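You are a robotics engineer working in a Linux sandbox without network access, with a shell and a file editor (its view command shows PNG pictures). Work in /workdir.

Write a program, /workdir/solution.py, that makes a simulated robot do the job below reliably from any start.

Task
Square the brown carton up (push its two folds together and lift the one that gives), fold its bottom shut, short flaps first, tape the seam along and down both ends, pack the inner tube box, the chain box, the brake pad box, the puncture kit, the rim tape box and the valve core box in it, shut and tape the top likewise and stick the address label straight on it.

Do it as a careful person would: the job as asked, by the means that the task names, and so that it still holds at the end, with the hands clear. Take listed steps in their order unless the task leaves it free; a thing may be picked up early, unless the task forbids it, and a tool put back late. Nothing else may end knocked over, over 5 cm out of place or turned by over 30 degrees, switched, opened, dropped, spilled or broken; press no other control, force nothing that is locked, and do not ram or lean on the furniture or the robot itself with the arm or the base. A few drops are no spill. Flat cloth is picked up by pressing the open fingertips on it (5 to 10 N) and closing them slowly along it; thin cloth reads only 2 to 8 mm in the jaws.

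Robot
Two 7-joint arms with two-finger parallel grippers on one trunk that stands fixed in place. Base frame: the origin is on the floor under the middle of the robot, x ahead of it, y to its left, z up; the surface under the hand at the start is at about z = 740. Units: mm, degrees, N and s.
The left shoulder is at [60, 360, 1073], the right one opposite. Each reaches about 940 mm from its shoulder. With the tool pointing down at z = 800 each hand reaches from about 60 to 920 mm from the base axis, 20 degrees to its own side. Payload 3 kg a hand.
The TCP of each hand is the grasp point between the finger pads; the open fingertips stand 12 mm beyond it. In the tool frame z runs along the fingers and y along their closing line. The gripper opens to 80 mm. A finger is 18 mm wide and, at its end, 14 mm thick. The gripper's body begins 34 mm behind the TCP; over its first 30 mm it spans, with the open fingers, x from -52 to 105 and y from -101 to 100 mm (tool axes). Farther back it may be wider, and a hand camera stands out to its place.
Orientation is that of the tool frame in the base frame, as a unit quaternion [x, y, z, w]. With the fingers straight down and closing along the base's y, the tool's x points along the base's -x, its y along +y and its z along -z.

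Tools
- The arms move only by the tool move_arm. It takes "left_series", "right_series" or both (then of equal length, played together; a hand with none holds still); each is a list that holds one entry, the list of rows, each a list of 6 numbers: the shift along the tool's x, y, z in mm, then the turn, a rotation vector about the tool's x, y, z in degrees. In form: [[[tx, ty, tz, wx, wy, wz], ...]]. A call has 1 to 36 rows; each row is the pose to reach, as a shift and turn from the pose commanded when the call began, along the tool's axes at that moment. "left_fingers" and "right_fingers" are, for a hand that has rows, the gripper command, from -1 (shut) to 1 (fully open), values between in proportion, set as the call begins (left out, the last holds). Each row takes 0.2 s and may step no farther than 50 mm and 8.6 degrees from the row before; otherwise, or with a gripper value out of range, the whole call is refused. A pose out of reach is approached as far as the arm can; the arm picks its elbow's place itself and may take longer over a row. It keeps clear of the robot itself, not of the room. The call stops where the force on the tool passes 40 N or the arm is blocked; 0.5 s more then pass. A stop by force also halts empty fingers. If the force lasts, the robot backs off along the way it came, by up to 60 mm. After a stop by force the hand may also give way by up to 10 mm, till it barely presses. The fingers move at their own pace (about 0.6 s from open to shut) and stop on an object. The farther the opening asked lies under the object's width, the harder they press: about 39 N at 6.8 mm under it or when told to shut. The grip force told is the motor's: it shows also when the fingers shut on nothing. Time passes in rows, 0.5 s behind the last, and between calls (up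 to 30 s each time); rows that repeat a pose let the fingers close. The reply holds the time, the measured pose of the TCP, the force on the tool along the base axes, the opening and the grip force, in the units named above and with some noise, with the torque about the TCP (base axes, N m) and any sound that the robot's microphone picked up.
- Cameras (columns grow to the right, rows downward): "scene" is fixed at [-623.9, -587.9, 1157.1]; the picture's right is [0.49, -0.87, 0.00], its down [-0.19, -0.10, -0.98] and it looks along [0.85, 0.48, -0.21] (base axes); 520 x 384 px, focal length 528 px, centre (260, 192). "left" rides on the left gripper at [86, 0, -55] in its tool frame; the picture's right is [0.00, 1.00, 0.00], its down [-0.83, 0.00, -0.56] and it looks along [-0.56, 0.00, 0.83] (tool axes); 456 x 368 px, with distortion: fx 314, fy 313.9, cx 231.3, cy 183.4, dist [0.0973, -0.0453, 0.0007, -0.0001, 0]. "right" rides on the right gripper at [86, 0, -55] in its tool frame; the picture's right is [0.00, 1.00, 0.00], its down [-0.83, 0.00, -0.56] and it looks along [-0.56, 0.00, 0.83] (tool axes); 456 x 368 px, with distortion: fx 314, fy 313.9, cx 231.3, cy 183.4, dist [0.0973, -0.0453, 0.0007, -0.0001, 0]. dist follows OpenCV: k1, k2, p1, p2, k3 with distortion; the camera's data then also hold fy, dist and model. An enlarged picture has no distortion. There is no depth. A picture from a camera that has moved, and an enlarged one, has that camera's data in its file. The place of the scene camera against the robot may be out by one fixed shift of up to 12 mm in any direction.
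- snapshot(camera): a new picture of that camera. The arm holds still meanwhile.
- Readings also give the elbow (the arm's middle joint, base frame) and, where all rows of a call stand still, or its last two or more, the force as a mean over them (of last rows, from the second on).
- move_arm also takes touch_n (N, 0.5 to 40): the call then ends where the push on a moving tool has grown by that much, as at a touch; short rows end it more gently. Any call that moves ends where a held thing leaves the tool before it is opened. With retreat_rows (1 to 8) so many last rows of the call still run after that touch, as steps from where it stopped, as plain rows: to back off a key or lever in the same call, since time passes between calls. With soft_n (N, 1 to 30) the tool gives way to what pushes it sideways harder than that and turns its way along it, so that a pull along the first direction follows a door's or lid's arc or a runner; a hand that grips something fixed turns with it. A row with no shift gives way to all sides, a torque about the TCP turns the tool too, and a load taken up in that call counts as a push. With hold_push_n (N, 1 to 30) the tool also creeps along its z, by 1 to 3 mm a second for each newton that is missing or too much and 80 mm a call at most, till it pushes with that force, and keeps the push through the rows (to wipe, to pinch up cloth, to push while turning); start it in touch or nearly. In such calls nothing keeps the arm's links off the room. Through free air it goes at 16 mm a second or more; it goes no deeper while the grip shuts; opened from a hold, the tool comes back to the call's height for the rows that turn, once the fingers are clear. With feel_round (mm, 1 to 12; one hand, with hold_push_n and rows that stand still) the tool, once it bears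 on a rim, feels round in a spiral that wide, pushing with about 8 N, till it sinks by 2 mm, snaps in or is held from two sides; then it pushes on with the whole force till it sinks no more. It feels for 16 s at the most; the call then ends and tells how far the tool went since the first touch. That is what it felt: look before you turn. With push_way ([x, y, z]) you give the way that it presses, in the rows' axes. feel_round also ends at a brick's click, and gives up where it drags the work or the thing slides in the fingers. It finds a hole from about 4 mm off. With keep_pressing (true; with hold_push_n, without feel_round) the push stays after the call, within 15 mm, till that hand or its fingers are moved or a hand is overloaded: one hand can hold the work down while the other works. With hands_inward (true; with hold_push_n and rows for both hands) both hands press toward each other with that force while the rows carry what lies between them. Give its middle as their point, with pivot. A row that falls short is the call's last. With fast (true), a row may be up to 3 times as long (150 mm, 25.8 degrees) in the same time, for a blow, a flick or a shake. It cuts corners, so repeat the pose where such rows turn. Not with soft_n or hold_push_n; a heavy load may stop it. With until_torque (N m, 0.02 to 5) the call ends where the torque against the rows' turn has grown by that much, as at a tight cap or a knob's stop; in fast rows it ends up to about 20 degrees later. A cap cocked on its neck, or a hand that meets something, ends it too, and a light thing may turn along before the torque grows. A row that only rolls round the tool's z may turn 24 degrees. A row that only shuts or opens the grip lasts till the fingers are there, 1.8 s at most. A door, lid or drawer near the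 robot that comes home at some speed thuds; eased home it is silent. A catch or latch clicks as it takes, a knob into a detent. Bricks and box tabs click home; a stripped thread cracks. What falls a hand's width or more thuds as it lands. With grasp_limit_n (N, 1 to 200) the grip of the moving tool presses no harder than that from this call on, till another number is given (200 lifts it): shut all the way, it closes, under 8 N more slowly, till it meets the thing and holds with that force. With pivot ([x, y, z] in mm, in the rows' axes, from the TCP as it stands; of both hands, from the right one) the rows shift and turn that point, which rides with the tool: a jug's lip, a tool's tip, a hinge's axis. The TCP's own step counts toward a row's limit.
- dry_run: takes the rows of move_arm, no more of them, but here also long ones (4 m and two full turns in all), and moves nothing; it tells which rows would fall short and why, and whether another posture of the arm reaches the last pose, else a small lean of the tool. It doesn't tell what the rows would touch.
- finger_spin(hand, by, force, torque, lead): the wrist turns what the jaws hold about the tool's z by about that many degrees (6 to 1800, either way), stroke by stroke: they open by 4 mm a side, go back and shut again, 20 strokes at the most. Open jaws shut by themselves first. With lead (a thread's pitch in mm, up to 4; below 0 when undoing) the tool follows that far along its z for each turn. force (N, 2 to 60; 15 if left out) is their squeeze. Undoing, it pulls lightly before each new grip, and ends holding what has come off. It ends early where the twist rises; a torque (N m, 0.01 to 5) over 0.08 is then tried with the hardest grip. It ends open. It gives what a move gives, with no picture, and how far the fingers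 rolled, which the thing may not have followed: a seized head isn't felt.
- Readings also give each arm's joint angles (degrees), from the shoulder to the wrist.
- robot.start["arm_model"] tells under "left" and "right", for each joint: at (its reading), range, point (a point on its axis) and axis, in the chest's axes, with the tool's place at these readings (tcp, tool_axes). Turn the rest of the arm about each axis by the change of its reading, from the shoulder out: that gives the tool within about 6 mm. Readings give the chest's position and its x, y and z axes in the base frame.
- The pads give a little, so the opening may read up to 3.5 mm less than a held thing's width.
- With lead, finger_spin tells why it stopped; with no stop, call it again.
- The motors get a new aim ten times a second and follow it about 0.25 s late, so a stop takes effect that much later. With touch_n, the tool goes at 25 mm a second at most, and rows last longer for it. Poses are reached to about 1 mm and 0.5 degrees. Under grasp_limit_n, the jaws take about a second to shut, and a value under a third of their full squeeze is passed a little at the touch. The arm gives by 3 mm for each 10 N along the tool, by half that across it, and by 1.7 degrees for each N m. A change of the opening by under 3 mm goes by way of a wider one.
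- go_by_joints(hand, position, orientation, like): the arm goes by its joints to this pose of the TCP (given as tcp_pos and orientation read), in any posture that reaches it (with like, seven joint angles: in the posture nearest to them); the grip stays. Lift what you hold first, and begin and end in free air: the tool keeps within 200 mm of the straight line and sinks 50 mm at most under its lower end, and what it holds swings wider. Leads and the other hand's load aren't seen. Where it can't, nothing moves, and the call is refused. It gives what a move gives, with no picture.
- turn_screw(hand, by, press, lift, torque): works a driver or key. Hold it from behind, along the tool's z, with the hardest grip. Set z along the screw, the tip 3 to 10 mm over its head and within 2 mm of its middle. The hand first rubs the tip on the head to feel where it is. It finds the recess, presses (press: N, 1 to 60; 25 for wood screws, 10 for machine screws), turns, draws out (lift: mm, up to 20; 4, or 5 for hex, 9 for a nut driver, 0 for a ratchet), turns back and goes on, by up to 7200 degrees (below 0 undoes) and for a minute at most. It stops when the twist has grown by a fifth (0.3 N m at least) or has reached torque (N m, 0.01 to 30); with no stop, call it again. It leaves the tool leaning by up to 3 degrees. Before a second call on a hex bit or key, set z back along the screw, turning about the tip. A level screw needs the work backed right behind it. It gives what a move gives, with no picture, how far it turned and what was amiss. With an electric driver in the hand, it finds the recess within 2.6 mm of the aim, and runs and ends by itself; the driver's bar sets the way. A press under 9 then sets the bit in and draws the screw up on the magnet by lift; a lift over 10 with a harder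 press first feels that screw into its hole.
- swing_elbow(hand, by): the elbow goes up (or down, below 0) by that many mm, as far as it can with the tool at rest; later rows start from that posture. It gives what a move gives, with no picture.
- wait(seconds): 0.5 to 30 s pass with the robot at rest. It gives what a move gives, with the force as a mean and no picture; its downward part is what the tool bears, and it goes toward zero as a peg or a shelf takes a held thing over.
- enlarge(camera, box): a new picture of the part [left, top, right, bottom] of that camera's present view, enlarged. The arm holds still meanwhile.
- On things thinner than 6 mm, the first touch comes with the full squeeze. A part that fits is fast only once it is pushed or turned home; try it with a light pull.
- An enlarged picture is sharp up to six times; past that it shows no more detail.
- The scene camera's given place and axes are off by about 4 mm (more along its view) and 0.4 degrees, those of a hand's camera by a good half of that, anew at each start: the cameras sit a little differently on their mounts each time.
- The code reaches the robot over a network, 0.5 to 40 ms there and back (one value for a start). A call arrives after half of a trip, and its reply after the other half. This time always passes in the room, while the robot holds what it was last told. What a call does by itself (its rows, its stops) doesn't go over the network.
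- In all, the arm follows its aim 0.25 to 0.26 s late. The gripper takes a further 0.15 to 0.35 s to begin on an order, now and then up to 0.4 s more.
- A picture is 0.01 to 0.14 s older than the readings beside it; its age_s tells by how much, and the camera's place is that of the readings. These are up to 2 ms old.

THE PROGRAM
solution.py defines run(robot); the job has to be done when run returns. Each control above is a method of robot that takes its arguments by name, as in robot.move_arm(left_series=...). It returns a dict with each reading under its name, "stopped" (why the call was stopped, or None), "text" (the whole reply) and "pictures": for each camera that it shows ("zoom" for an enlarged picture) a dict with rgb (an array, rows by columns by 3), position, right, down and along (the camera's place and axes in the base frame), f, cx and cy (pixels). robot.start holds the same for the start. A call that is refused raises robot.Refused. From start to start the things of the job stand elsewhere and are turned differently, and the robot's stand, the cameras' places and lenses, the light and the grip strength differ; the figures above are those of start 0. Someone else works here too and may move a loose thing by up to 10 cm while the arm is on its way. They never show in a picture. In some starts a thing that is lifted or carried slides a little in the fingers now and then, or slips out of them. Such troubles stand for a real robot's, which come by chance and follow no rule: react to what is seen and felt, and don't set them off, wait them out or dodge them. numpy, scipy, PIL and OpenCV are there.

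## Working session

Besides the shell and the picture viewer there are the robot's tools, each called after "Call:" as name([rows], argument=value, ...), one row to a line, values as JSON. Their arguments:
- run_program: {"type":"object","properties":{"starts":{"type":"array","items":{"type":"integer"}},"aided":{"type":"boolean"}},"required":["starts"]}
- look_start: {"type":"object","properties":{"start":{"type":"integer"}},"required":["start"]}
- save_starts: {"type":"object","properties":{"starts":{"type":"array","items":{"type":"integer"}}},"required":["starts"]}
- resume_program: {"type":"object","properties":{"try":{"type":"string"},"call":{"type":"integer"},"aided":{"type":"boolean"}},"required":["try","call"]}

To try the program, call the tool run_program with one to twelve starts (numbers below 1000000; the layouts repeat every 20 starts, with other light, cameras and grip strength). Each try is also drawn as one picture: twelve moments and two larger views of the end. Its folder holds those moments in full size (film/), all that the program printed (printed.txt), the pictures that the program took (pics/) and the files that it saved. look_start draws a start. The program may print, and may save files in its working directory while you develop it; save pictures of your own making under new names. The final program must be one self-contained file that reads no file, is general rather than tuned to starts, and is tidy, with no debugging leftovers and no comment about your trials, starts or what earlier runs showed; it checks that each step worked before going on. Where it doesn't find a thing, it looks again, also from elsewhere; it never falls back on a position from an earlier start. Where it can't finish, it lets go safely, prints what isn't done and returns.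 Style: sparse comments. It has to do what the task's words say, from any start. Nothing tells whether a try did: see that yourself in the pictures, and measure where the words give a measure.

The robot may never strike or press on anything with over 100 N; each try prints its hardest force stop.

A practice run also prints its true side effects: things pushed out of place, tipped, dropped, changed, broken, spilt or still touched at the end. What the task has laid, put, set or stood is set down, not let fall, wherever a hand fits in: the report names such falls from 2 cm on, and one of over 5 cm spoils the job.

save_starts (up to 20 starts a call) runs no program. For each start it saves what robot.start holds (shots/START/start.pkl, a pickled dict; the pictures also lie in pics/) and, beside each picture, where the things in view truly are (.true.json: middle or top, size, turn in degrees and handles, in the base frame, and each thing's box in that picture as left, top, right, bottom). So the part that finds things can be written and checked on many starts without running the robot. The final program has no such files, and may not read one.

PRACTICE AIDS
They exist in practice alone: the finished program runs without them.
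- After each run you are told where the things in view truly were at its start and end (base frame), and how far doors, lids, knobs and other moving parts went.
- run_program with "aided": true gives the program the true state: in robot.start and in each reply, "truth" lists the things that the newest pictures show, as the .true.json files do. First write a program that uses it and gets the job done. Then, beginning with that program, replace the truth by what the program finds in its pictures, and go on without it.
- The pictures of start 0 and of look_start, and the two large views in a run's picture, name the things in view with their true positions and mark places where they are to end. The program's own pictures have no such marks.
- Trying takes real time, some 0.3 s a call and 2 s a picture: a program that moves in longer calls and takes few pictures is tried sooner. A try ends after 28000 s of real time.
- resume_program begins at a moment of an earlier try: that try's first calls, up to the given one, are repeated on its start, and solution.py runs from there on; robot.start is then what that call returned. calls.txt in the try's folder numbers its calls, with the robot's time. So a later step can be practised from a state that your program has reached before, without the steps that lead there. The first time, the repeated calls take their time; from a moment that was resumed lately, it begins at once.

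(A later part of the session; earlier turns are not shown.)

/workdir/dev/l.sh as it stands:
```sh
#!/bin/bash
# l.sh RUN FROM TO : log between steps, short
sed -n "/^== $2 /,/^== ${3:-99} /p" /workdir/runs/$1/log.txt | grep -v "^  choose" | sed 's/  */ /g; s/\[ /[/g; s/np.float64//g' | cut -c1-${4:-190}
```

Call:
run_program(starts=[82,69], aided=true)

```text
start 82: the program ran to its end; ended at 45 s after 53 calls; force stops 0; side effects: spares carton is still touched; spares carton right is still touched; spares carton back is still touched; spares carton left is still touched; picture: runs/077_start82/film.png
truly, at the start (base frame, mm): brown carton middle [423.0, 100.0, 742.0], turned -90.0 degrees; inner tube box middle [420.0, 412.0, 761.0], turned 117.0 degrees; brown carton inside top [378.0, 100.0, 818.0], turned -90.0 degrees; chain box middle [314.0, 415.0, 754.0], turned 84.0 degrees; brake pad box middle [600.0, 31.0, 755.0], turned -131.0 degrees; puncture kit middle [638.0, 167.0, 751.0], turned -103.0 degrees; rim tape box middle [671.0, 353.0, 752.0], turned 76.0 degrees; valve core box middle [512.0, 381.0, 752.0], turned -127.0 degrees; address label middle [423.0, -410.0, 815.0], turned -90.0 degrees; brown carton back top flap middle [512.0, -50.0, 751.0], turned to 0.0 degrees (shut 90.0, open 0.0); brown carton back wall middle [423.0, -50.0, 751.0], turned to 178.0 degrees (shut 90.0, open 0.0); red tape gun middle [452.0, -255.0, 769.0], turned 0.0 degrees; brown carton back bottom flap middle [334.0, -50.0, 751.0], turned to 0.0 degrees (shut 90.0, open 0.0); leaflet middle [787.0, 25.0, 873.0], turned -90.0 degrees; brown carton front top flap middle [512.0, 100.0, 742.0], turned to 0.0 degrees (shut 90.0, open 0.0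); brown carton left top flap middle [508.0, 135.0, 748.0], turned to 0.0 degrees (shut 90.0, open 0.0)
truly, at the end (base frame, mm): brown carton middle [399.0, -21.0, 815.0], turned -90.0 degrees; inner tube box middle [420.0, 412.0, 761.0], turned 117.0 degrees; brown carton inside top [355.0, -73.0, 873.0], turned -90.0 degrees; chain box middle [314.0, 415.0, 754.0], turned 84.0 degrees; brake pad box middle [600.0, 31.0, 755.0], turned -131.0 degrees; puncture kit middle [638.0, 167.0, 751.0], turned -103.0 degrees; rim tape box middle [671.0, 353.0, 752.0], turned 76.0 degrees; valve core box middle [512.0, 381.0, 752.0], turned -127.0 degrees; brown carton left wall middle [400.0, 63.0, 966.0], turned to 134.0 degrees (shut 90.0, open 0.0); brown carton back wall middle [400.0, -19.0, 968.0], turned to 46.0 degrees (shut 90.0, open 0.0); brown carton left bottom flap middle [315.0, 63.0, 966.0], turned to 0.0 degrees (shut 90.0, open 0.0); brown carton back bottom flap middle [311.0, -19.0, 969.0], turned to 0.0 degrees (shut 90.0, open 0.0); brown carton right wall middle [399.0, -103.0, 818.0], turned to 134.0 degrees (shut 90.0, open 0.0); brown carton left top flap middle [485.0, 64.0, 965.0], turned to 0.0 degrees (shut 90.0, open 0.0); brown carton right bottom flap middle [314.0, -103.0, 818.0], turned to -0.0 degrees (shut 90.0, open 0.0); brown carton back top flap middle [489.0, -18.0, 968.0], turned to 0.0 degrees (shut 90.0, open 0.0)
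truly, parts that move: brown carton back top flap turns from 90 (shut) to 0 (open) degrees: 0 at the start, 0 to 0 on the way, 0 at the end; brown carton back wall turns from 90 (shut) to 0 (open) degrees: 178 at the start, 46 to 178 on the way, 46 at the end; brown carton back bottom flap turns from 90 (shut) to 0 (open) degrees: 0 at the start, 0 to 0 on the way, 0 at the end; brown carton front top flap turns from 90 (shut) to 0 (open) degrees: 0 at the start, 0 to 0 on the way, 0 at the end; brown carton left top flap turns from 90 (shut) to 0 (open) degrees: 0 at the start, 0 to 0 on the way, 0 at the end; brown carton left wall turns from 90 (shut) to 0 (open) degrees: 2 at the start, 2 to 134 on the way, 134 at the end; brown carton left bottom flap turns from 90 (shut) to 0 (open) degrees: 0 at the start, 0 to 0 on the way, 0 at the end; brown carton right top flap turns from 90 (shut) to 0 (open) degrees: -0 at the start, -0 to -0 on the way, -0 at the end

start 69: the program ran to its end; ended at 54 s after 63 calls; force stops 0; side effects: spares carton is still touched; spares carton right is still touched; spares carton back is still touched; spares carton left is still touched; picture: runs/077_start69/film.png
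truly, at the start (base frame, mm): brown carton middle [548.0, 39.0, 742.0], turned -89.0 degrees; inner tube box middle [458.0, 243.0, 761.0], turned 160.0 degrees; brown carton inside top [503.0, 38.0, 818.0], turned -89.0 degrees; chain box middle [603.0, 344.0, 754.0], turned 57.0 degrees; brake pad box middle [655.0, 219.0, 755.0], turned -19.0 degrees; puncture kit middle [722.0, 103.0, 751.0], turned 87.0 degrees; rim tape box middle [502.0, 363.0, 752.0], turned 92.0 degrees; valve core box middle [706.0, 355.0, 752.0], turned 22.0 degrees; address label middle [607.0, -446.0, 815.0], turned -95.0 degrees; brown carton back bottom flap middle [462.0, -113.0, 751.0], turned to 0.0 degrees (shut 90.0, open 0.0); brown carton back wall middle [551.0, -111.0, 751.0], turned to 178.0 degrees (shut 90.0, open 0.0); brown carton right bottom flap middle [467.0, -148.0, 744.0], turned to -0.0 degrees (shut 90.0, open 0.0); brown carton front bottom flap middle [459.0, 37.0, 742.0], turned to 0.0 degrees (shut 90.0, open 0.0); brown carton left bottom flap middle [462.0, 72.0, 748.0], turned to 0.0 degrees (shut 90.0, open 0.0); brown carton back top flap middle [640.0, -109.0, 751.0], turned to 0.0 degrees (shut 90.0, open 0.0); brown carton left wall middle [547.0, 74.0, 748.0], turned to 2.0 degrees (shut 90.0, open 0.0)
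truly, at the end (base frame, mm): brown carton middle [558.0, -73.0, 816.0], turned -90.0 degrees; inner tube box middle [458.0, 243.0, 761.0], turned 160.0 degrees; brown carton inside top [515.0, -125.0, 874.0], turned -90.0 degrees; chain box middle [603.0, 344.0, 754.0], turned 57.0 degrees; brake pad box middle [655.0, 219.0, 755.0], turned -19.0 degrees; puncture kit middle [722.0, 103.0, 751.0], turned 87.0 degrees; rim tape box middle [502.0, 363.0, 752.0], turned 92.0 degrees; valve core box middle [706.0, 355.0, 752.0], turned 22.0 degrees; brown carton left wall middle [558.0, 12.0, 966.0], turned to 133.8 degrees (shut 90.0, open 0.0); brown carton back wall middle [560.0, -70.0, 969.0], turned to 46.2 degrees (shut 90.0, open 0.0); brown carton left bottom flap middle [473.0, 11.0, 967.0], turned to 0.0 degrees (shut 90.0, open 0.0); brown carton back bottom flap middle [471.0, -72.0, 970.0], turned to 0.0 degrees (shut 90.0, open 0.0); brown carton right wall middle [559.0, -155.0, 819.0], turned to 133.8 degrees (shut 90.0, open 0.0); brown carton left top flap middle [643.0, 13.0, 965.0], turned to 0.0 degrees (shut 90.0, open 0.0); brown carton back top flap middle [648.0, -69.0, 968.0], turned to 0.0 degrees (shut 90.0, open 0.0); brown carton right bottom flap middle [474.0, -156.0, 820.0], turned to 0.0 degrees (shut 90.0, open 0.0)
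truly, parts that move: brown carton back bottom flap turns from 90 (shut) to 0 (open) degrees: 0 at the start, 0 to 0 on the way, 0 at the end; brown carton back wall turns from 90 (shut) to 0 (open) degrees: 178 at the start, 46.2 to 178 on the way, 46.2 at the end; brown carton right bottom flap turns from 90 (shut) to 0 (open) degrees: -0 at the start, -0 to -0 on the way, 0 at the end; brown carton front bottom flap turns from 90 (shut) to 0 (open) degrees: 0 at the start, 0 to 0 on the way, 0 at the end; brown carton left bottom flap turns from 90 (shut) to 0 (open) degrees: 0 at the start, 0 to 0 on the way, 0 at the end; brown carton back top flap turns from 90 (shut) to 0 (open) degrees: 0 at the start, 0 to 0 on the way, 0 at the end; brown carton left wall turns from 90 (shut) to 0 (open) degrees: 2 at the start, 2 to 133.8 on the way, 133.8 at the end; brown carton right wall turns from 90 (shut) to 0 (open) degrees: 2 at the start, 2 to 133.8 on the way, 133.8 at the end
```

```bash
cd /workdir; for s in 82 69; do sed -n '/hover/,$p' runs/077_start$s/log.txt | sed 's/  */ /g; s/\[ /[/g; s/np.float64//g' | cut -c1-210; done
```

```text
 hover [1.2 -2.5 0.2] share 0.67
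 18 move 26s l [400 231 763] F[-0.2 -0.3 0.5] g40 [20, 18, 0, 160, -3, 3, -67] r [398 -126 776] F[0.4 0. 0.7] g80 [20, 19, 18, 153, 31, 3, 5] 
 19 move 27s l [401 230 756] F[0.2 0.2 0. ] g40 [20, 19, 0, 159, -3, 2, -67] r [398 -127 768] F[-0.6 0.4 0.6] g80 [19, 21, 18, 153, 32, 2, 4] 
 20 move 29s l [400 222 756] F[-0.8 17. 3.5] g40 [22, 19, -1, 158, -3, 3, -65] r [399 -118 768] F[1.1 -17.4 1.9] g80 [24, 21, 15, 152, 30, 3, 7] 
 21 move 30s l [400 222 756] F[1.2 17.9 2.8] g40 [23, 19, -1, 158, -3, 3, -65] r [398 -117 783] F[0.6 -15.2 1.2] g80 [25, 18, 13, 153, 29, 5, 9] 
OPEN (8, (0.0), (7.0)) C[423.0, 104.0, 742.0] y-90.0 t0 bbf=0 btf=0 bw=172.1 fbf=0 lbf=0 ltf=0 lw=8
 24 move 32s l [400 221 756] F[0.2 10.4 1. ] g40 [22, 19, 0, 158, -3, 2, -66] r [397 -114 808] F[0.1 -10.2 1.5] g80 [26, 13, 12, 154, 28, 9, 11] 
OPEN (17, (0.0), (4.375)) C[423.0, 102.0, 744.0] y-90.0 t1 bbf=0 btf=0 bw=165.6 fbf=0 lbf=0 ltf=0 lw=14.4
 27 move 33s l [399 218 755] F[-0.1 5.9 2.2] g40 [22, 20, 0, 158, -2, 2, -65] r [398 -103 839] F[-1.6 -5.2 0. ] g80 [28, 7, 11, 154, 23, 14, 16] 
OPEN (30, (0.0), (3.125)) C[422.0, 98.0, 742.0] y-90.0 t0 bbf=0 btf=0 bw=149.9 fbf=0 lbf=0 ltf=0 lw=30.1
 30 move 35s l [398 213 781] F[-0.1 4. -1.1] g40 [23, 14, 0, 160, -2, 7, -64] r [396 -98 861] F[0.6 -2.7 0. ] g80 [25, 3, 15, 154, 43, 16, -1] 
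OPEN (45, (6.800000000000001), (2.5625)) C[420.0, 94.0, 755.0] y-90.0 t7 bbf=0 btf=0 bw=135.1 fbf=0 lbf=0 ltf=0 lw=44.9 rbf=-0
 33 move 37s l [395 192 820] F[-0.4 3.2 -0.5] g40 [24, 6, 2, 160, -2, 14, -62] r [394 -108 875] F[0.5 -2.2 0.2] g80 [22, 0, 15, 155, 68, 22, -26] 
OPEN (60, (17.0), (2.0)) C[417.0, 77.0, 774.0] y-90.0 t17 bbf=0 btf=0 bw=120.4 lbf=0 ltf=0 lw=59.6 rbf=-0 rw=59.6
 36 move 39s l [390 165 849] F[0.1 2.1 -0.8] g40 [26, 0, 5, 160, 5, 19, -64] r [389 -116 892] F[0. -2.2 -0.2] g80 [21, -4, 13, 157, 78, 29, -36] 
OPEN (75, (25.25), (1.5)) C[412.0, 55.0, 788.0] y-90.0 t25 bbf=0 bw=105.2 lbf=0 ltf=0 lw=74.8 rbf=-0 rw=74.8
 39 move 40s l [387 140 868] F[-0.7 1.3 -0.7] g40 [29, -2, 6, 160, 28, 18, -81] r [386 -118 907] F[0. -1. -0.7] g80 [20, -8, 11, 158, 82, 36, -42] 
OPEN (90, (31.5), (1.0)) C[410.0, 34.0, 800.0] y-90.0 t31 bbf=0 bw=90.9 lbf=0 ltf=0 lw=89.1 rbf=-0 rw=89.1
 42 move 42s l [382 114 882] F[-0.5 2.1 0.1] g40 [33, -3, 6, 158, 55, 20, -103] r [380 -113 921] F[-0.3 -1.6 -0.9] g80 [20, -10, 10, 159, 85, 40, -44] 
OPEN (105, (36.166666666666664), (1.0)) C[404.0, 13.0, 807.0] y-90.0 t36 bbf=0 bw=75.4 lbf=0 ltf=0 lw=104.6 rbf=-0 rw=104.6
 45 move 43s l [379 92 889] F[0.1 1.3 -0.7] g40 [34, -3, 5, 156, 78, 26, -123] r [378 -101 931] F[0.6 -1.1 0.5] g80 [20, -11, 10, 159, 88, 42, -46] 
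OPEN (120, (39.666666666666664), (1.0)) C[401.0, -6.0, 812.0] y-90.0 t40 bbf=0 bw=60 lbf=0 ltf=0 lw=120 rbf=-0 rw=120
 48 move 45s l [376 75 892] F[-0.1 1. -0.7] g40 [33, -2, 3, 155, 94, 34, -139] r [374 -85 934] F[-0.1 -0.3 -0.9] g80 [21, -10, 10, 158, 92, 43, -47] 
OPEN (134, (42.0), (1.0)) C[399.0, -21.0, 815.0] y-90.0 t42 bbf=0 bw=46 lbf=0 ltf=0 lw=134 rbf=-0 rw=134
FAILED Failed('end') [('experiment', 2038), ('square', 1459), ('move', 2035)]
 left [376.2 75.4 891.9] aim [374.4 75. 892.1] [33. -2. 3. 155. 94. 34. -139.]
 right [374.1 -84.7 933.9] aim [374.2 -83.7 932.9] [21. -10. 10. 158. 92. 43. -47.]
end C[399.0, -21.0, 815.0] y-90.0 t42 bbf=0 btf=0 bw=46 lbf=0 ltf=0 lw=134 rbf=-0 rw=134
 hover [1.1 -1.4 0.7] share 0.66
 28 move 36s l [516 180 763] F[-1.1 -0.5 0.1] g40 [12, 28, 8, 136, -12, 17, -58] r [523 -181 779] F[-0.7 0.3 -0.1] g80 [26, 25, -3, 136, 33, 18, -10] 
 29 move 37s l [516 180 756] F[0. -0.4 -0.1] g40 [12, 29, 7, 136, -13, 16, -58] r [524 -180 769] F[-0.1 0.3 -0.2] g80 [25, 27, -2, 136, 33, 17, -10] 
 30 move 39s l [516 169 756] F[-1.7 10.3 4.4] g40 [13, 29, 7, 135, -13, 17, -56] r [524 -171 768] F[0.7 -9.9 0. ] g80 [27, 27, -2, 135, 33, 17, -8] 
 31 move 40s l [516 170 756] F[-0.9 10.6 3.7] g40 [13, 29, 7, 135, -13, 17, -57] r [523 -170 784] F[1.7 -11.7 0.8] g80 [28, 25, -4, 136, 31, 18, -6] 
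OPEN (8, (0.0), (7.0)) C[531.0, 51.0, 746.0] y-89.0 t2 bbf=0 btf=0 bw=178 lbf=0 ltf=0 lw=2 rbf=0
 34 move 42s l [517 170 756] F[-2.9 9.2 4.2] g40 [13, 29, 8, 135, -13, 17, -57] r [523 -168 808] F[0.8 -7.5 0.2] g80 [29, 21, -6, 137, 28, 21, -4] 
OPEN (17, (0.0), (4.375)) C[531.0, 52.0, 753.0] y-89.0 t6 bbf=0 btf=0 bw=178 lbf=0 ltf=0 lw=2.1 rbf=0
 37 move 43s l [518 171 755] F[-1.9 14.3 3.4] g40 [13, 29, 7, 135, -13, 17, -57] r [526 -161 839] F[0.1 -13.7 2.5] g80 [31, 17, -8, 137, 24, 25, 1] 
OPEN (30, (0.0), (3.125)) C[532.0, 54.0, 763.0] y-89.0 t11 bbf=0 btf=0 bw=177.9 lbf=0 ltf=0 lw=2.1 rbf=0
 40 move 45s l [520 162 780] F[-0.8 3.8 -1.3] g40 [13, 26, 9, 135, -12, 20, -57] r [526 -152 862] F[0.8 -3.1 0.5] g80 [27, 14, -4, 137, 34, 27, -8] 
OPEN (45, (6.800000000000001), (2.5625)) C[533.0, 42.0, 755.0] y-89.0 t6 bbf=0 btf=0 bw=137.5 lbf=0 ltf=0 lw=42.5 rbf=0
 43 move 47s l [522 142 818] F[-0.2 2. -1.2] g40 [13, 21, 12, 135, -10, 25, -56] r [528 -161 877] F[0.9 -2.1 0. ] g80 [20, 12, 0, 137, 50, 32, -25] 
OPEN (60, (17.0), (2.0)) C[535.0, 26.0, 774.0] y-89.0 t16 bbf=0 btf=0 bw=122.5 lbf=0 ltf=0 lw=57.5 rbf=0 rw=57.5
 46 move 48s l [529 114 849] F[0.1 2.6 -0.6] g40 [12, 19, 14, 132, -6, 29, -57] r [532 -169 893] F[0.4 -2.7 -0.1] g80 [16, 10, 0, 137, 58, 39, -34] 
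OPEN (75, (25.25), (1.5)) C[541.0, 4.0, 789.0] y-90.0 t24 bbf=0 bw=106.6 lbf=0 ltf=0 lw=73.4 rbf=0 rw=73.4
 49 move 50s l [533 89 868] F[-0.1 3.2 -0.4] g40 [7, 18, 21, 132, 6, 26, -67] r [537 -171 910] F[-0.4 -0.8 0.3] g80 [14, 10, 0, 136, 62, 45, -38] 
OPEN (90, (31.5), (1.0)) C[544.0, -18.0, 799.0] y-90.0 t30 bbf=0 bw=91.6 lbf=0 ltf=0 lw=88.4 rbf=0 rw=88.4
 52 move 51s l [538 64 881] F[-0.2 1.9 -0.3] g40 [1, 19, 29, 131, 23, 24, -82] r [541 -165 922] F[-0.8 -0.6 -0.4] g80 [12, 9, 0, 135, 66, 49, -41] 
OPEN (105, (36.166666666666664), (1.0)) C[550.0, -39.0, 807.0] y-90.0 t35 bbf=0 btf=0 bw=75.8 lbf=0 ltf=0 lw=104.2 rw=104.2
 55 move 52s l [542 40 889] F[0.3 1.9 -1.1] g40 [-10, 23, 41, 130, 39, 21, -97] r [545 -156 932] F[-0.4 -0.2 -1. ] g80 [12, 10, 0, 134, 68, 52, -42] 
OPEN (120, (39.666666666666664), (1.0)) C[555.0, -60.0, 812.0] y-90.0 t39 bbf=0 btf=0 bw=60.7 lbf=0 ltf=0 lw=119.3 rw=119.3
 58 move 54s l [545 23 893] F[-0.8 0.8 -0.6] g40 [-21, 30, 53, 128, 53, 19, -113] r [546 -137 935] F[0.1 -0.8 -0.8] g80 [12, 10, 1, 132, 71, 53, -42] 
OPEN (134, (42.0), (1.0)) C[558.0, -73.0, 816.0] y-90.0 t42 bbf=0 btf=0 bw=46.2 lbf=0 ltf=0 lw=133.8 rw=133.8
FAILED Failed('end') [('experiment', 2038), ('square', 1459), ('move', 2035)]
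 left [545.2 23.4 892.6] aim [544.5 20.6 892.1] [-21. 30. 53. 128. 53. 19. -113.]
 right [545.7 -137.2 934.7] aim [548.1 -138. 932.9] [12. 10. 1. 132. 71. 53. -42.]
end C[558.0, -73.0, 816.0] y-90.0 t42 bbf=0 btf=0 bw=46.2 lbf=0 ltf=0 lw=133.8 rbf=0 rw=133.8
```

```bash
cd /workdir; dev/l.sh 076_start69 7 8 330 | head -40; dev/l.sh 076_start82 12 17 260 | head -70
```

```text
== 7 turn it upright (call 234, 402s)
 plan [494. 66. 78.] cost 0.2 1.0s
 235 move 407s l [625 159 1033] F[-0.2 0.7 -0.4] g80 [19, 17, -3, 100, 12, 74, -138] r [377 16 1034] F[-0.3 0. 0.3] g80 [43, -13, 8, 143, -6, 36, 25] 
 236 move 409s l [624 159 908] F[0.3 -1.1 -0.4] g80 r [376 15 910] F[0. 0. 0.5] g80 
 237 move 410s l [609 153 907] F[4.9 8.6 -0.1] g80 r [391 22 909] F[-7.2 -8. 1.1] g80 
 238 move 411s l [609 154 908] F[6. 8.9 -0.1] g80 r [393 23 909] F[-7.1 -8.9 0.9] g80 
 239 move 412s l [608 153 907] F[7.9 7.8 -0.2] g80 r [394 24 908] F[-7. -8.1 0. ] g80 
 240 move 414s l [608 153 908] F[9.9 8.8 -0.3] g80 r [394 24 908] F[-9. -8.6 0.3] g80 
 241 move 416s l [520 189 976] F[2.8 13.7 -0.7] g80 [21, -2, -4, 137, 21, 46, -100] r [468 -56 975] F[-2.9 -13.7 -1.6] g80 [39, -3, -4, 140, 18, 33, -57] 
 242 move 418s l [520 188 949] F[0.4 0.1 0.3] g80 [21, 1, -4, 138, 22, 42, -102] r [468 -56 948] F[0.2 0.6 -0.5] g80 [39, 0, -4, 141, 21, 30, -60] stopped in row 4 (right hand): the force on the tool passed its limit at 40 N (the readings are from after the stop); the commanded pose is now the me
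PRINT turn it upright: stopped in row 4 (right hand): the force on the tool passed its limit at 40 N (the readings are from after the stop); the commanded pose is now the measured one
 243 move 419s l [519 188 937] F[-0.8 -0.3 0.2] g80 [21, 2, -4, 139, 23, 40, -103] r [468 -57 937] F[-0.6 -0.3 -1.5] g80 [39, 2, -3, 141, 22, 28, -61] stopped in row 4 (right hand): the force on the tool changed by as much as was asked; the commanded pose now lies on the row's line, as far along as t
 244 move 420s l [523 209 937] F[-0.6 1.3 -0.3] g80 r [464 -78 937] F[-0.7 0.5 0.4] g80 
 245 move 422s r [461 -82 1061] F[0.2 0.8 -0.2] g80 
 246 move 424s l [526 216 1060] F[0.5 -0.3 -0.2] g80 
 247 move 425s l [494 230 1143] F[0. -0.6 -1. ] g80 r [493 -98 1142] F[-0.3 0.6 -0.4] g80 
 249 find_carton [536.4 75.6 81.7 -3.8 80.6 45.7 67. 42.5] err [7.5 -0.5] -0.3 | C[462.0, 94.0, 909.0] y-98.0 t109 bbf=89.9 fbf=90.2 lbf=89.9 ltf=0.1 lw=88.5 rbf=89.9 rw=88.5 2.3s
 plan [538. 66. 90.] cost 0.1 1.1s
 250 move 431s l [557 216 1035] F[0.7 -0.1 -0.3] g80 r [517 -67 1036] F[0.6 -0.1 -0.8] g80 
 251 move 432s l [556 216 908] F[0.1 0.2 1.8] g80 r [516 -68 909] F[0. -0.6 1.1] g80 
 252 move 434s l [554 198 909] F[-0.2 6. 0. ] g80 r [521 -50 909] F[0.8 -5.3 0.3] g80 
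 253 move 435s l [555 198 909] F[1.3 11.4 -0.5] g80 r [522 -50 909] F[0.4 -12. 1.6] g80 
 254 move 438s l [538 190 978] F[-1.5 10.5 -0.6] g80 [19, -1, -2, 136, 21, 43, -89] r [540 -60 976] F[1.2 -9.6 -0.7] g80 [32, 7, -2, 127, 20, 41, -75] 
 255 move 439s l [536 190 917] F[-0.1 12.6 -1.1] g80 r [540 -61 916] F[-0.9 -12.9 -0.2] g80 
 256 move 440s l [538 190 912] F[-0.2 12.1 3.1] g80 r [540 -60 910] F[1.6 -12.2 2.3] g80 
 257 move 442s l [537 210 910] F[0.2 -0.2 -0.3] g80 r [540 -80 909] F[0.3 -0.4 -0.1] g80 
 258 move 444s l [538 234 1146] F[0.4 0.4 -0.2] g80 r [536 -101 1145] F[-1. 0.9 0.6] g80 
 260 find_carton None C[465.0, 67.0, 911.0] y-89.0 t110 bbf=89.8 bw=91.5 fbf=90.2 lbf=89.9 lw=88.5 rbf=89.9 rw=88.5 2.4s
 261 move 448s l [619 243 1183] F[0.7 0.4 -0.1] g80 r [457 -108 1182] F[-0.2 0.3 -0.2] g80 
 263 find_carton None C[465.0, 67.0, 911.0] y-89.0 t110 bbf=89.8 bw=91.5 fbf=90.2 lbf=89.9 lw=88.5 rbf=89.9 rw=88.5 2.0s
 264 move 452s l [474 247 1183] F[-0.7 0.8 0.4] g80 r [606 -118 1184] F[1. 0.6 -0.9] g80 
 266 find_carton [541.8 61.1 91.5 9.9 78.7 31.4 63.9 68. ] err [7.9 -0.1] 0.5 | C[465.0, 67.0, 911.0] y-89.0 t110 bbf=89.8 bw=91.5 fbf=90.2 lbf=89.9 lw=88.5 rbf=89.9 rw=88.5 1.9s
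 plan [516. -88. 90.] cost 2.5 3.9s
 267 move 462s l [536 206 1068] F[0.4 0.4 0.6] g80 [26, -8, -23, 135, 59, 64, -119] r [545 -83 1068] F[0.5 -1.2 0. ] g80 [24, -1, -6, 129, 67, 57, -116] 
 268 move 464s l [535 205 852] F[-0.2 -1.3 -0.3] g80 r [545 -81 851] F[-0.6 -0.1 1.8] g80 
 269 move 466s l [535 190 850] F[-2.2 10. 3.4] g80 r [548 -67 849] F[2.3 -11.3 0.2] g80 
 270 move 467s l [535 190 850] F[-1.9 11. 3.2] g80 r [548 -67 849] F[2. -12.6 0.3] g80 
 271 move 474s l [522 86 932] F[2.7 11.1 2.5] g80 [20, 23, -11, 134, 102, 90, -32] r [525 -166 928] F[-2. -9.6 -3.6] g80 [8, 24, -10, 133, 90, 93, -33] 
 272 move 478s l [513 43 937] F[2.1 10.1 -1.1] g80 [28, 13, -6, 134, 93, 58, 39] r [515 -214 936] F[-1.9 -10.1 -1.1] g80 [11, 9, -12, 138, 75, 71, 34] 
 273 move 480s l [513 40 836] F[1.4 10.7 15.4] g80 r [515 -216 833] F[-2.1 -11.8 1.2] g80 
== 12 pack the brake pad box (call 272, 497s)
 273 move 502s l [611 50 959] F[-0.1 -0.4 -0.1] g52 [12, 22, 20, 107, -12, 52, -94] 
 274 move 503s l [608 48 813] F[0.3 0.8 0.1] g52 
 275 find_box brake pad box [603.3 30.8 48.5 78. 36. 30. ] err [3.3 -0.2] -0.5 0.2s
 276 move 504s l [620 51 816] F[0.4 0.4 -0.1] g52 
 277 find_box brake pad box [603.4 31. 48.5 78. 36. 30. ] err [3.4 0. ] -0.5 0.2s
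 278 move 506s l [620 50 815] F[0.4 0. -0.6] g54 
 279 move 508s l [620 50 769] F[-0.8 0.3 -0.2] g54 
 280 move 511s l [620 51 769] F[-0.7 -0.6 -0.1] g36 
 281 move 513s l [581 45 960] F[0.5 0.4 -0.3] g0 [17, 19, 16, 110, -11, 54, -70] r [432 -399 1080] F[-0.5 0.8 -0.1] g80 [6, -32, -11, 148, -6, 63, -1] stopped in row 9 (left hand): the held thing left the tool; the commanded pose is now the measured one
PRINT pack the brake pad box: stopped in row 9 (left hand): the held thing left the tool; the commanded pose is now the measured one
 282 move 514s r [433 -400 1100] F[-0.5 0. -0.1] g80 
 283 move 514s l [581 45 985] F[-0.6 0.4 -0.4] g0 
 284 move 518s l [384 143 1106] F[-0.4 0.5 0.6] g80 [17, -31, 14, 143, 10, 66, -64] r [382 -183 1105] F[0.4 -0.3 0. ] g80 [37, -35, -8, 147, -3, 67, -58] 
 286 find_carton [383.6 -22.1 88.5 -1.2 -69.7 -64.9 -64.3 -57.2] err [1.1 -0.3] 0.5 | C[460.0, -23.0, 793.0] y-92.0 t90 btf=-64.2 ftf=-60.1 ltf=-64.1 lw=88.4 rtf=-65.5 rw=88.4 0.9s
 287 move 523s r [433 -403 1081] F[-1. -1.1 0.5] g80 [5, -32, -11, 148, -6, 64, -1] 
 288 move 526s l [596 67 955] F[-1.2 -0.6 0.9] g52 
 289 move 526s l [596 66 918] F[0.1 -0.6 1.3] g52 
 290 find_box brake pad box None 0.4s
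 291 move 528s l [596 60 1073] F[-0.4 0.6 -0.6] g80 
 292 find_box brake pad box [641.3 82.3 135.8 36. 30. 78. ] err [4.3 0.3] 88.8 0.3s
 293 move 532s l [638 88 965] F[0.1 -0.2 0. ] g52 [21, 23, 4, 103, -3, 56, -17] 
 294 find_box brake pad box [635.8 85.2 136.5 36. 30. 78. ] err [-1.2 3.2] 89.5 0.4s
 295 move 534s l [631 88 968] F[-0.4 0.5 -1. ] g52 
 296 find_box brake pad box [635.6 85.2 136.3 36. 30. 78. ] err [-1.4 3.2] 89.3 0.4s
 297 move 536s l [632 88 865] F[-0.1 -0.3 0.6] g48 
 298 move 539s l [633 89 820] F[-0.5 -0.3 -0.3] g48 
 299 move 541s l [633 89 820] F[0.3 0.5 0.3] g29 
 300 move 543s l [415 16 971] F[0. 0.6 -0.5] g29 
 301 move 544s l [415 15 879] F[-0.9 -0.2 0.2] g30 
 302 move 548s l [415 15 828] F[0.2 0. 1. ] g30 [41, 23, 5, 124, -12, 52, 54] r [433 -402 1081] F[0.3 0. -0.8] g80 [5, -32, -11, 148, -6, 63, -1] stopped in row 14 (left hand): the force on the tool changed by as much as was asked; the commanded pose now lies 
 303 move 549s l [415 15 828] F[-0.3 -0.1 0.1] g38 
 304 move 551s l [417 16 935] F[-0.1 0.2 -0.3] g38 
== 13 pack the inner tube box (call 304, 551s)
 305 move 554s l [415 409 967] F[0.1 0.3 0. ] g66 [21, -20, -27, 153, -16, 57, -57] 
 306 move 555s l [414 414 829] F[-0.9 -0.3 0.8] g66 
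 307 find_box inner tube box [420.2 415.1 117.3 115. 50. 42. ] err [0.2 3.1] 0.3 0.1s
 308 move 556s l [424 415 826] F[0.1 -0.4 -0.3] g66 
 309 find_box inner tube box [420.4 415. 117.4 115. 50. 42. ] err [0.4 3. ] 0.4 0.2s
 310 move 558s l [424 414 827] F[0.3 0.7 0.4] g74 
 311 move 560s l [421 414 781] F[0.4 0.4 -0.9] g68 
 312 move 562s l [421 414 781] F[0.4 -0.7 -0.6] g51 
 313 move 567s l [388 -18 959] F[0. 0.6 -1.8] g51 [41, 4, 6, 131, 7, 52, 41] 
 314 move 568s l [389 -19 838] F[-0.1 -0.3 -1.4] g51 
 315 move 571s l [387 -17 810] F[1. -0.1 -0.7] g51 [44, 22, 4, 133, 8, 32, 39] r [433 -402 1081] F[0. 0. 0.7] g80 [5, -32, -11, 148, -6, 63, -1] stopped in row 9 (left hand): the force on the tool changed by as much as was asked; the commanded pose now lies on
 316 move 572s l [387 -17 810] F[-0.1 0.5 0.4] g58 
 317 move 574s l [386 -21 918] F[0.5 -0.3 -0.5] g58 
== 14 pack the chain box (call 317, 574s)
 318 move 578s l [312 418 974] F[0.7 0. 0.6] g71 [1, -37, -14, 166, -10, 67, 80] 
 319 move 580s l [314 416 814] F[0.7 -0.4 0.1] g71 
 320 find_box chain box [311.3 412. 83.8 95. 55. 28. ] err [-2.7 -3. ] -0.2 0.1s
 321 move 581s l [314 414 812] F[0. 0.4 0.5] g71 
 322 find_box chain box [311. 411.8 83.8 95. 55. 28. ] err [-3. -3.2] -0.2 0.2s
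 323 move 583s l [314 413 812] F[-0.3 0.3 0.4] g73 
 324 move 586s l [316 416 767] F[-0.2 0.4 -0.5] g73 
 325 move 588s l [316 416 768] F[-0.8 -0.5 0.1] g58 
 326 move 592s l [384 -18 958] F[-0.6 1. -3.7] g58 [44, 2, 5, 134, 4, 47, 45] 
 327 move 593s l [386 -20 866] F[-0.2 0.4 -2.4] g58 
 328 move 595s l [385 -21 837] F[0. -0.4 -3. ] g58 [46, 17, 3, 135, 4, 30, 44] r [433 -402 1081] F[0.5 0.3 0.4] g80 [5, -32, -11, 148, -6, 63, -1] stopped in row 9 (left hand): the force on the tool changed by as much as was asked; the commanded pose now lies 
 329 move 597s l [385 -21 837] F[-0.1 -0.8 0.2] g63 
 330 move 598s l [385 -19 946] F[0.9 -0.5 -0.5] g63 
== 15 look at the carton (call 330, 598s)
 331 move 601s l [386 142 1104] F[-1. -0.3 0.5] g80 [47, -30, -12, 143, -5, 65, -52] r [384 -188 1106] F[-0.3 -0.1 0.6] g80 [36, -35, -8, 147, -4, 67, -59] 
 333 find_carton [382.6 -28.2 90.5 -1.2 -64.9 -69.1 -60.7 -56.6] err [-2.4 -1.3] 0.5 | C[458.0, -30.0, 792.0] y-90.0 t90 btf=-63 bw=91.6 ftf=-59.2 ltf=-63.6 lw=88.4 rtf=-65 rw=88.4 1.7s
== 16 fold the short top flaps (call 333, 601s)
 334 move 606s l [379 225 973] F[-0.3 -0.2 -0.2] g80 [28, -30, -10, 166, 14, 40, 9] r [384 -278 970] F[0.5 -0.4 0. ] g80 [17, -31, -9, 166, 16, 44, -2] 
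 335 move 607s l [377 222 1004] F[0.9 -0.4 0.1] g80 
 336 go_b 609s l [381 222 1000] F[0.2 -0.3 -0.6] g80 [-7, -36, 26, 161, 38, 53, -8] 
 337 move 610s r [384 -278 1001] F[0.4 -0.1 -0.6] g80 
 338 go_b 612s r [385 -279 1001] F[0.6 0.5 -0.3] g80 [-30, -42, 38, 161, 45, 63, -24] 
```

```bash
cd /workdir; grep -H "right hand): the held thing left" runs/0[6-7]*/log.txt | grep -v PRINT | sed 's/  */ /g; s/l \[.*r \[/r [/; s/; the commanded.*//; s/\/log.txt//' | cut -c1-220; echo; grep -h "find_box" runs/0[6-7]*/log.txt | grep -v None | sed 's/  */ /g; s/\[ /[/; s/ \]/]/' | awk -F'[][]' '{split($2,a," "); n=$1; sub(/^ [0-9]* find_box /,"",n); print n, a[4],a[5],a[6]}' | sort | uniq -c; grep -l "left hand): the held thing left" runs/0[6-7]*/log.txt | wc -l
```

```text
runs/061_start0: 190 move 293s r [ 451 -218 832] F[ 1.1 -0.1 0.7] g0 [17, 9, 3, 150, -19, 25, 40] stopped in row 4 (right hand): the held thing left the tool
runs/061_start7: 371 move 509s r [ 525 -328 865] F[-1.5 -3.5 0.5] g0 [-116, -16, 124, 143, 12, 30, 7] stopped in row 3 (right hand): the held thing left the tool
runs/067_start24: 84 move 148s r [ 468 -139 845] F[ 0.7 -0.4 -0.7] g0 [26, 18, 1, 129, 5, 54, 18] stopped in row 9 (right hand): the held thing left the tool
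runs/067_start33: 436 move 725s r [ 556 -217 864] F[ 0.2 0.4 -0.6] g0 [18, 27, 0, 110, -6, 71, 13] stopped in row 10 (right hand): the held thing left the tool
runs/073_start43: 328 move 623s r [ 618 -157 896] F[-0.3 -0.7 0. ] g0 [24, 41, -9, 82, 12, 91, 17] stopped in row 15 (right hand): the held thing left the tool
runs/074_start62: 394 go_b 726s r [ 419 -280 1013] F[ 0. -2.5 -0.8] g0 [-18, -37, 39, 159, 7, 47, 10] stopped (right hand): the held thing left the tool
runs/074_start65: 95 move 190s r [ 491 -270 841] F[-0.5 0.1 -0.8] g0 [13, 14, 2, 136, -17, 48, 24] stopped in row 9 (right hand): the held thing left the tool
runs/074_start65: 125 move 237s r [ 514 -273 963] F[0.3 1.4 1.2] g0 [-6, 19, 22, 110, -13, 93, 12] stopped in row 18 (right hand): the held thing left the tool
runs/075_start65: 212 move 369s r [ 459 -268 876] F[ 1.3 -0.7 -1.7] g0 [-18, -1, 32, 155, -38, 27, 47] stopped in row 3 (right hand): the held thing left the tool
runs/076_start67: 148 move 262s r [ 522 -320 821] F[0.1 0.1 0.9] g0 [-14, 16, 16, 144, -52, 21, 50] stopped in row 18 (right hand): the held thing left the tool

      3 brake pad box  36. 30. 78.
    125 brake pad box  78. 36. 30.
    125 chain box  95. 55. 28.
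    122 inner tube box  115. 50. 42.
    125 puncture kit  75. 40. 22.
    120 rim tape box  50. 50. 24.
    118 valve core box  50. 34. 24.
9
```

```bash
cd /workdir; dev/l.sh 076_start67 6 7 250 | grep -v "^ R " | sed -n '/SOUND.*snap/,$p' | head -32
```

```text
 142 SOUND ['heard: snap']
 143 move 246s r [282 17 1011] F[-0.8 0.9 -4.3] g22 T[7 -3 23] 
 144 move 249s r [319 32 1170] F[-0.5 -0.2 -3.9] g22 T[5 -1 19] [16, -25, 18, 148, 97, 79, 36] 
 145 move 250s l [493 172 1012] F[1.1 -0.3 -0.2] g50 
 146 move 252s l [498 270 1134] F[-0.1 0. 0.4] g50 
 147 move 257s r [521 -323 1071] F[1. -0.3 -3. ] g22 T[6 21 -4] [-13, -19, 20, 140, -8, 52, 11] 
 148 move 262s l [499 269 1134] F[0.3 -0.7 -0.7] g50 [18, -20, -6, 131, 0, 69, -78] r [522 -320 821] F[0.1 0.1 0.9] g0 [-14, 16, 16, 144, -52, 21, 50] stopped in row 18 (right hand): the held thing left the tool; the commanded pose is now the measure
PRINT tape the bottom: stopped in row 18 (right hand): the held thing left the tool; the commanded pose is now the measured one
 149 move 265s r [518 -316 1059] F[0.2 0. -0.9] g0 [-11, -18, 20, 141, -9, 50, 12] 
 150 move 266s l [499 270 1154] F[0.4 -0.3 0.9] g50 
 151 move 269s l [498 269 1144] F[-0.4 -0.9 0.1] g80 [17, -20, -6, 129, 0, 71, -78] r [499 -61 1146] F[0.5 -0.7 0. ] g80 [11, -6, 21, 114, 4, 71, -59] 
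 152 go_b 271s r [499 -61 1145] F[-0.5 0.6 -0.2] g80 [27, -6, 6, 115, 2, 70, -57] 
 154 find_carton [497.9 103.7 21.4 -0.9 90. 90. 82.7 83.1] err [-0.1 2.0] -0.6 | C[469.0, 177.0, 866.0] y-158.0 t90 bbf=90 bw=90.2 fbf=90.3 lbf=90 lw=89.8 rbf=90 rw=89.8 0.9s
 155 move 275s l [621 185 1100] F[0. 0.4 -0.1] g80 [23, 6, -6, 106, 2, 69, -130] r [375 22 1099] F[-0.4 -0.6 0.4] g80 [34, -12, 16, 127, 3, 62, 15] 
 157 tape_contrast 0.26
 158 move 278s l [497 268 1144] F[-0.4 0.8 -0.1] g80 [17, -21, -5, 130, 0, 70, -78] r [498 -62 1145] F[0.7 0.4 -0.1] g80 [32, -6, 1, 115, 2, 70, -57] 
 160 find_carton [498. 103.7 21. -1.2 90. 90. 81.6 82.2] err [-0.8 2.0] -1.0 | C[469.0, 177.0, 866.0] y-158.0 t90 bbf=90 bw=90.2 fbf=90.3 lbf=90 lw=89.8 rbf=90 rw=89.8 0.8s
 161 move 279s l [498 269 1134] F[0.6 -0.4 -0.3] g80 
 162 move 280s l [498 269 1136] F[-0.1 -0.4 0.9] g80 
 163 move 284s r [522 -318 1045] F[0.3 -0.1 -0.4] g50 [11, -15, -2, 141, -18, 49, 19] 
 164 move 285s r [524 -317 881] F[-0.1 1.1 0.5] g50 
 165 find_gun [679.2 -347.5 13.9 0. 0. ] err [-2.3 -1.5] -0.1 0.3s
 166 move 288s r [506 -357 1048] F[0.1 -0.1 -0.1] g50 
 167 move 289s r [507 -356 881] F[1.1 0.8 -0.1] g50 
 168 find_gun [679.3 -349.1 13.8 0. 0. ] err [-2.1 -2.9] -0.2 0.3s
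 169 move 290s r [498 -360 817] F[-4.8 1.7 6. ] g50 
 170 move 291s l [498 269 1136] F[-0.6 0.5 -0.5] g80 [17, -20, -5, 130, 0, 70, -78] r [499 -360 817] F[-0.6 2.1 2.1] g50 [7, 14, -11, 148, -65, 12, 45] stopped in row 2 (right hand): the force on the tool changed by as much as was asked; the commande
PRINT put the tape gun back: the fingers do not get round the tape gun
 171 move 295s r [498 -357 1063] F[-0.3 1.2 -0.7] g50 [10, -24, -6, 148, -23, 48, 4] 
 172 move 295s l [498 270 1157] F[-0.3 -0.5 -0.7] g80 
 173 move 299s l [498 268 1144] F[-0.1 -0.2 0.4] g80 [17, -20, -5, 129, 0, 71, -78] r [496 -61 1142] F[-0.3 -0.4 0. ] g80 [35, -6, -1, 115, 1, 70, -56] 
 175 find_carton [498.3 103.6 21.3 -0.9 90. 90. 83.2 82.3] err [-0.6 2.2] -0.7 | C[469.0, 177.0, 866.0] y-158.0 t90 bbf=90 bw=90.2 fbf=90.3 lbf=90 lw=89.8 rbf=90 rw=89.8 0.6s
```

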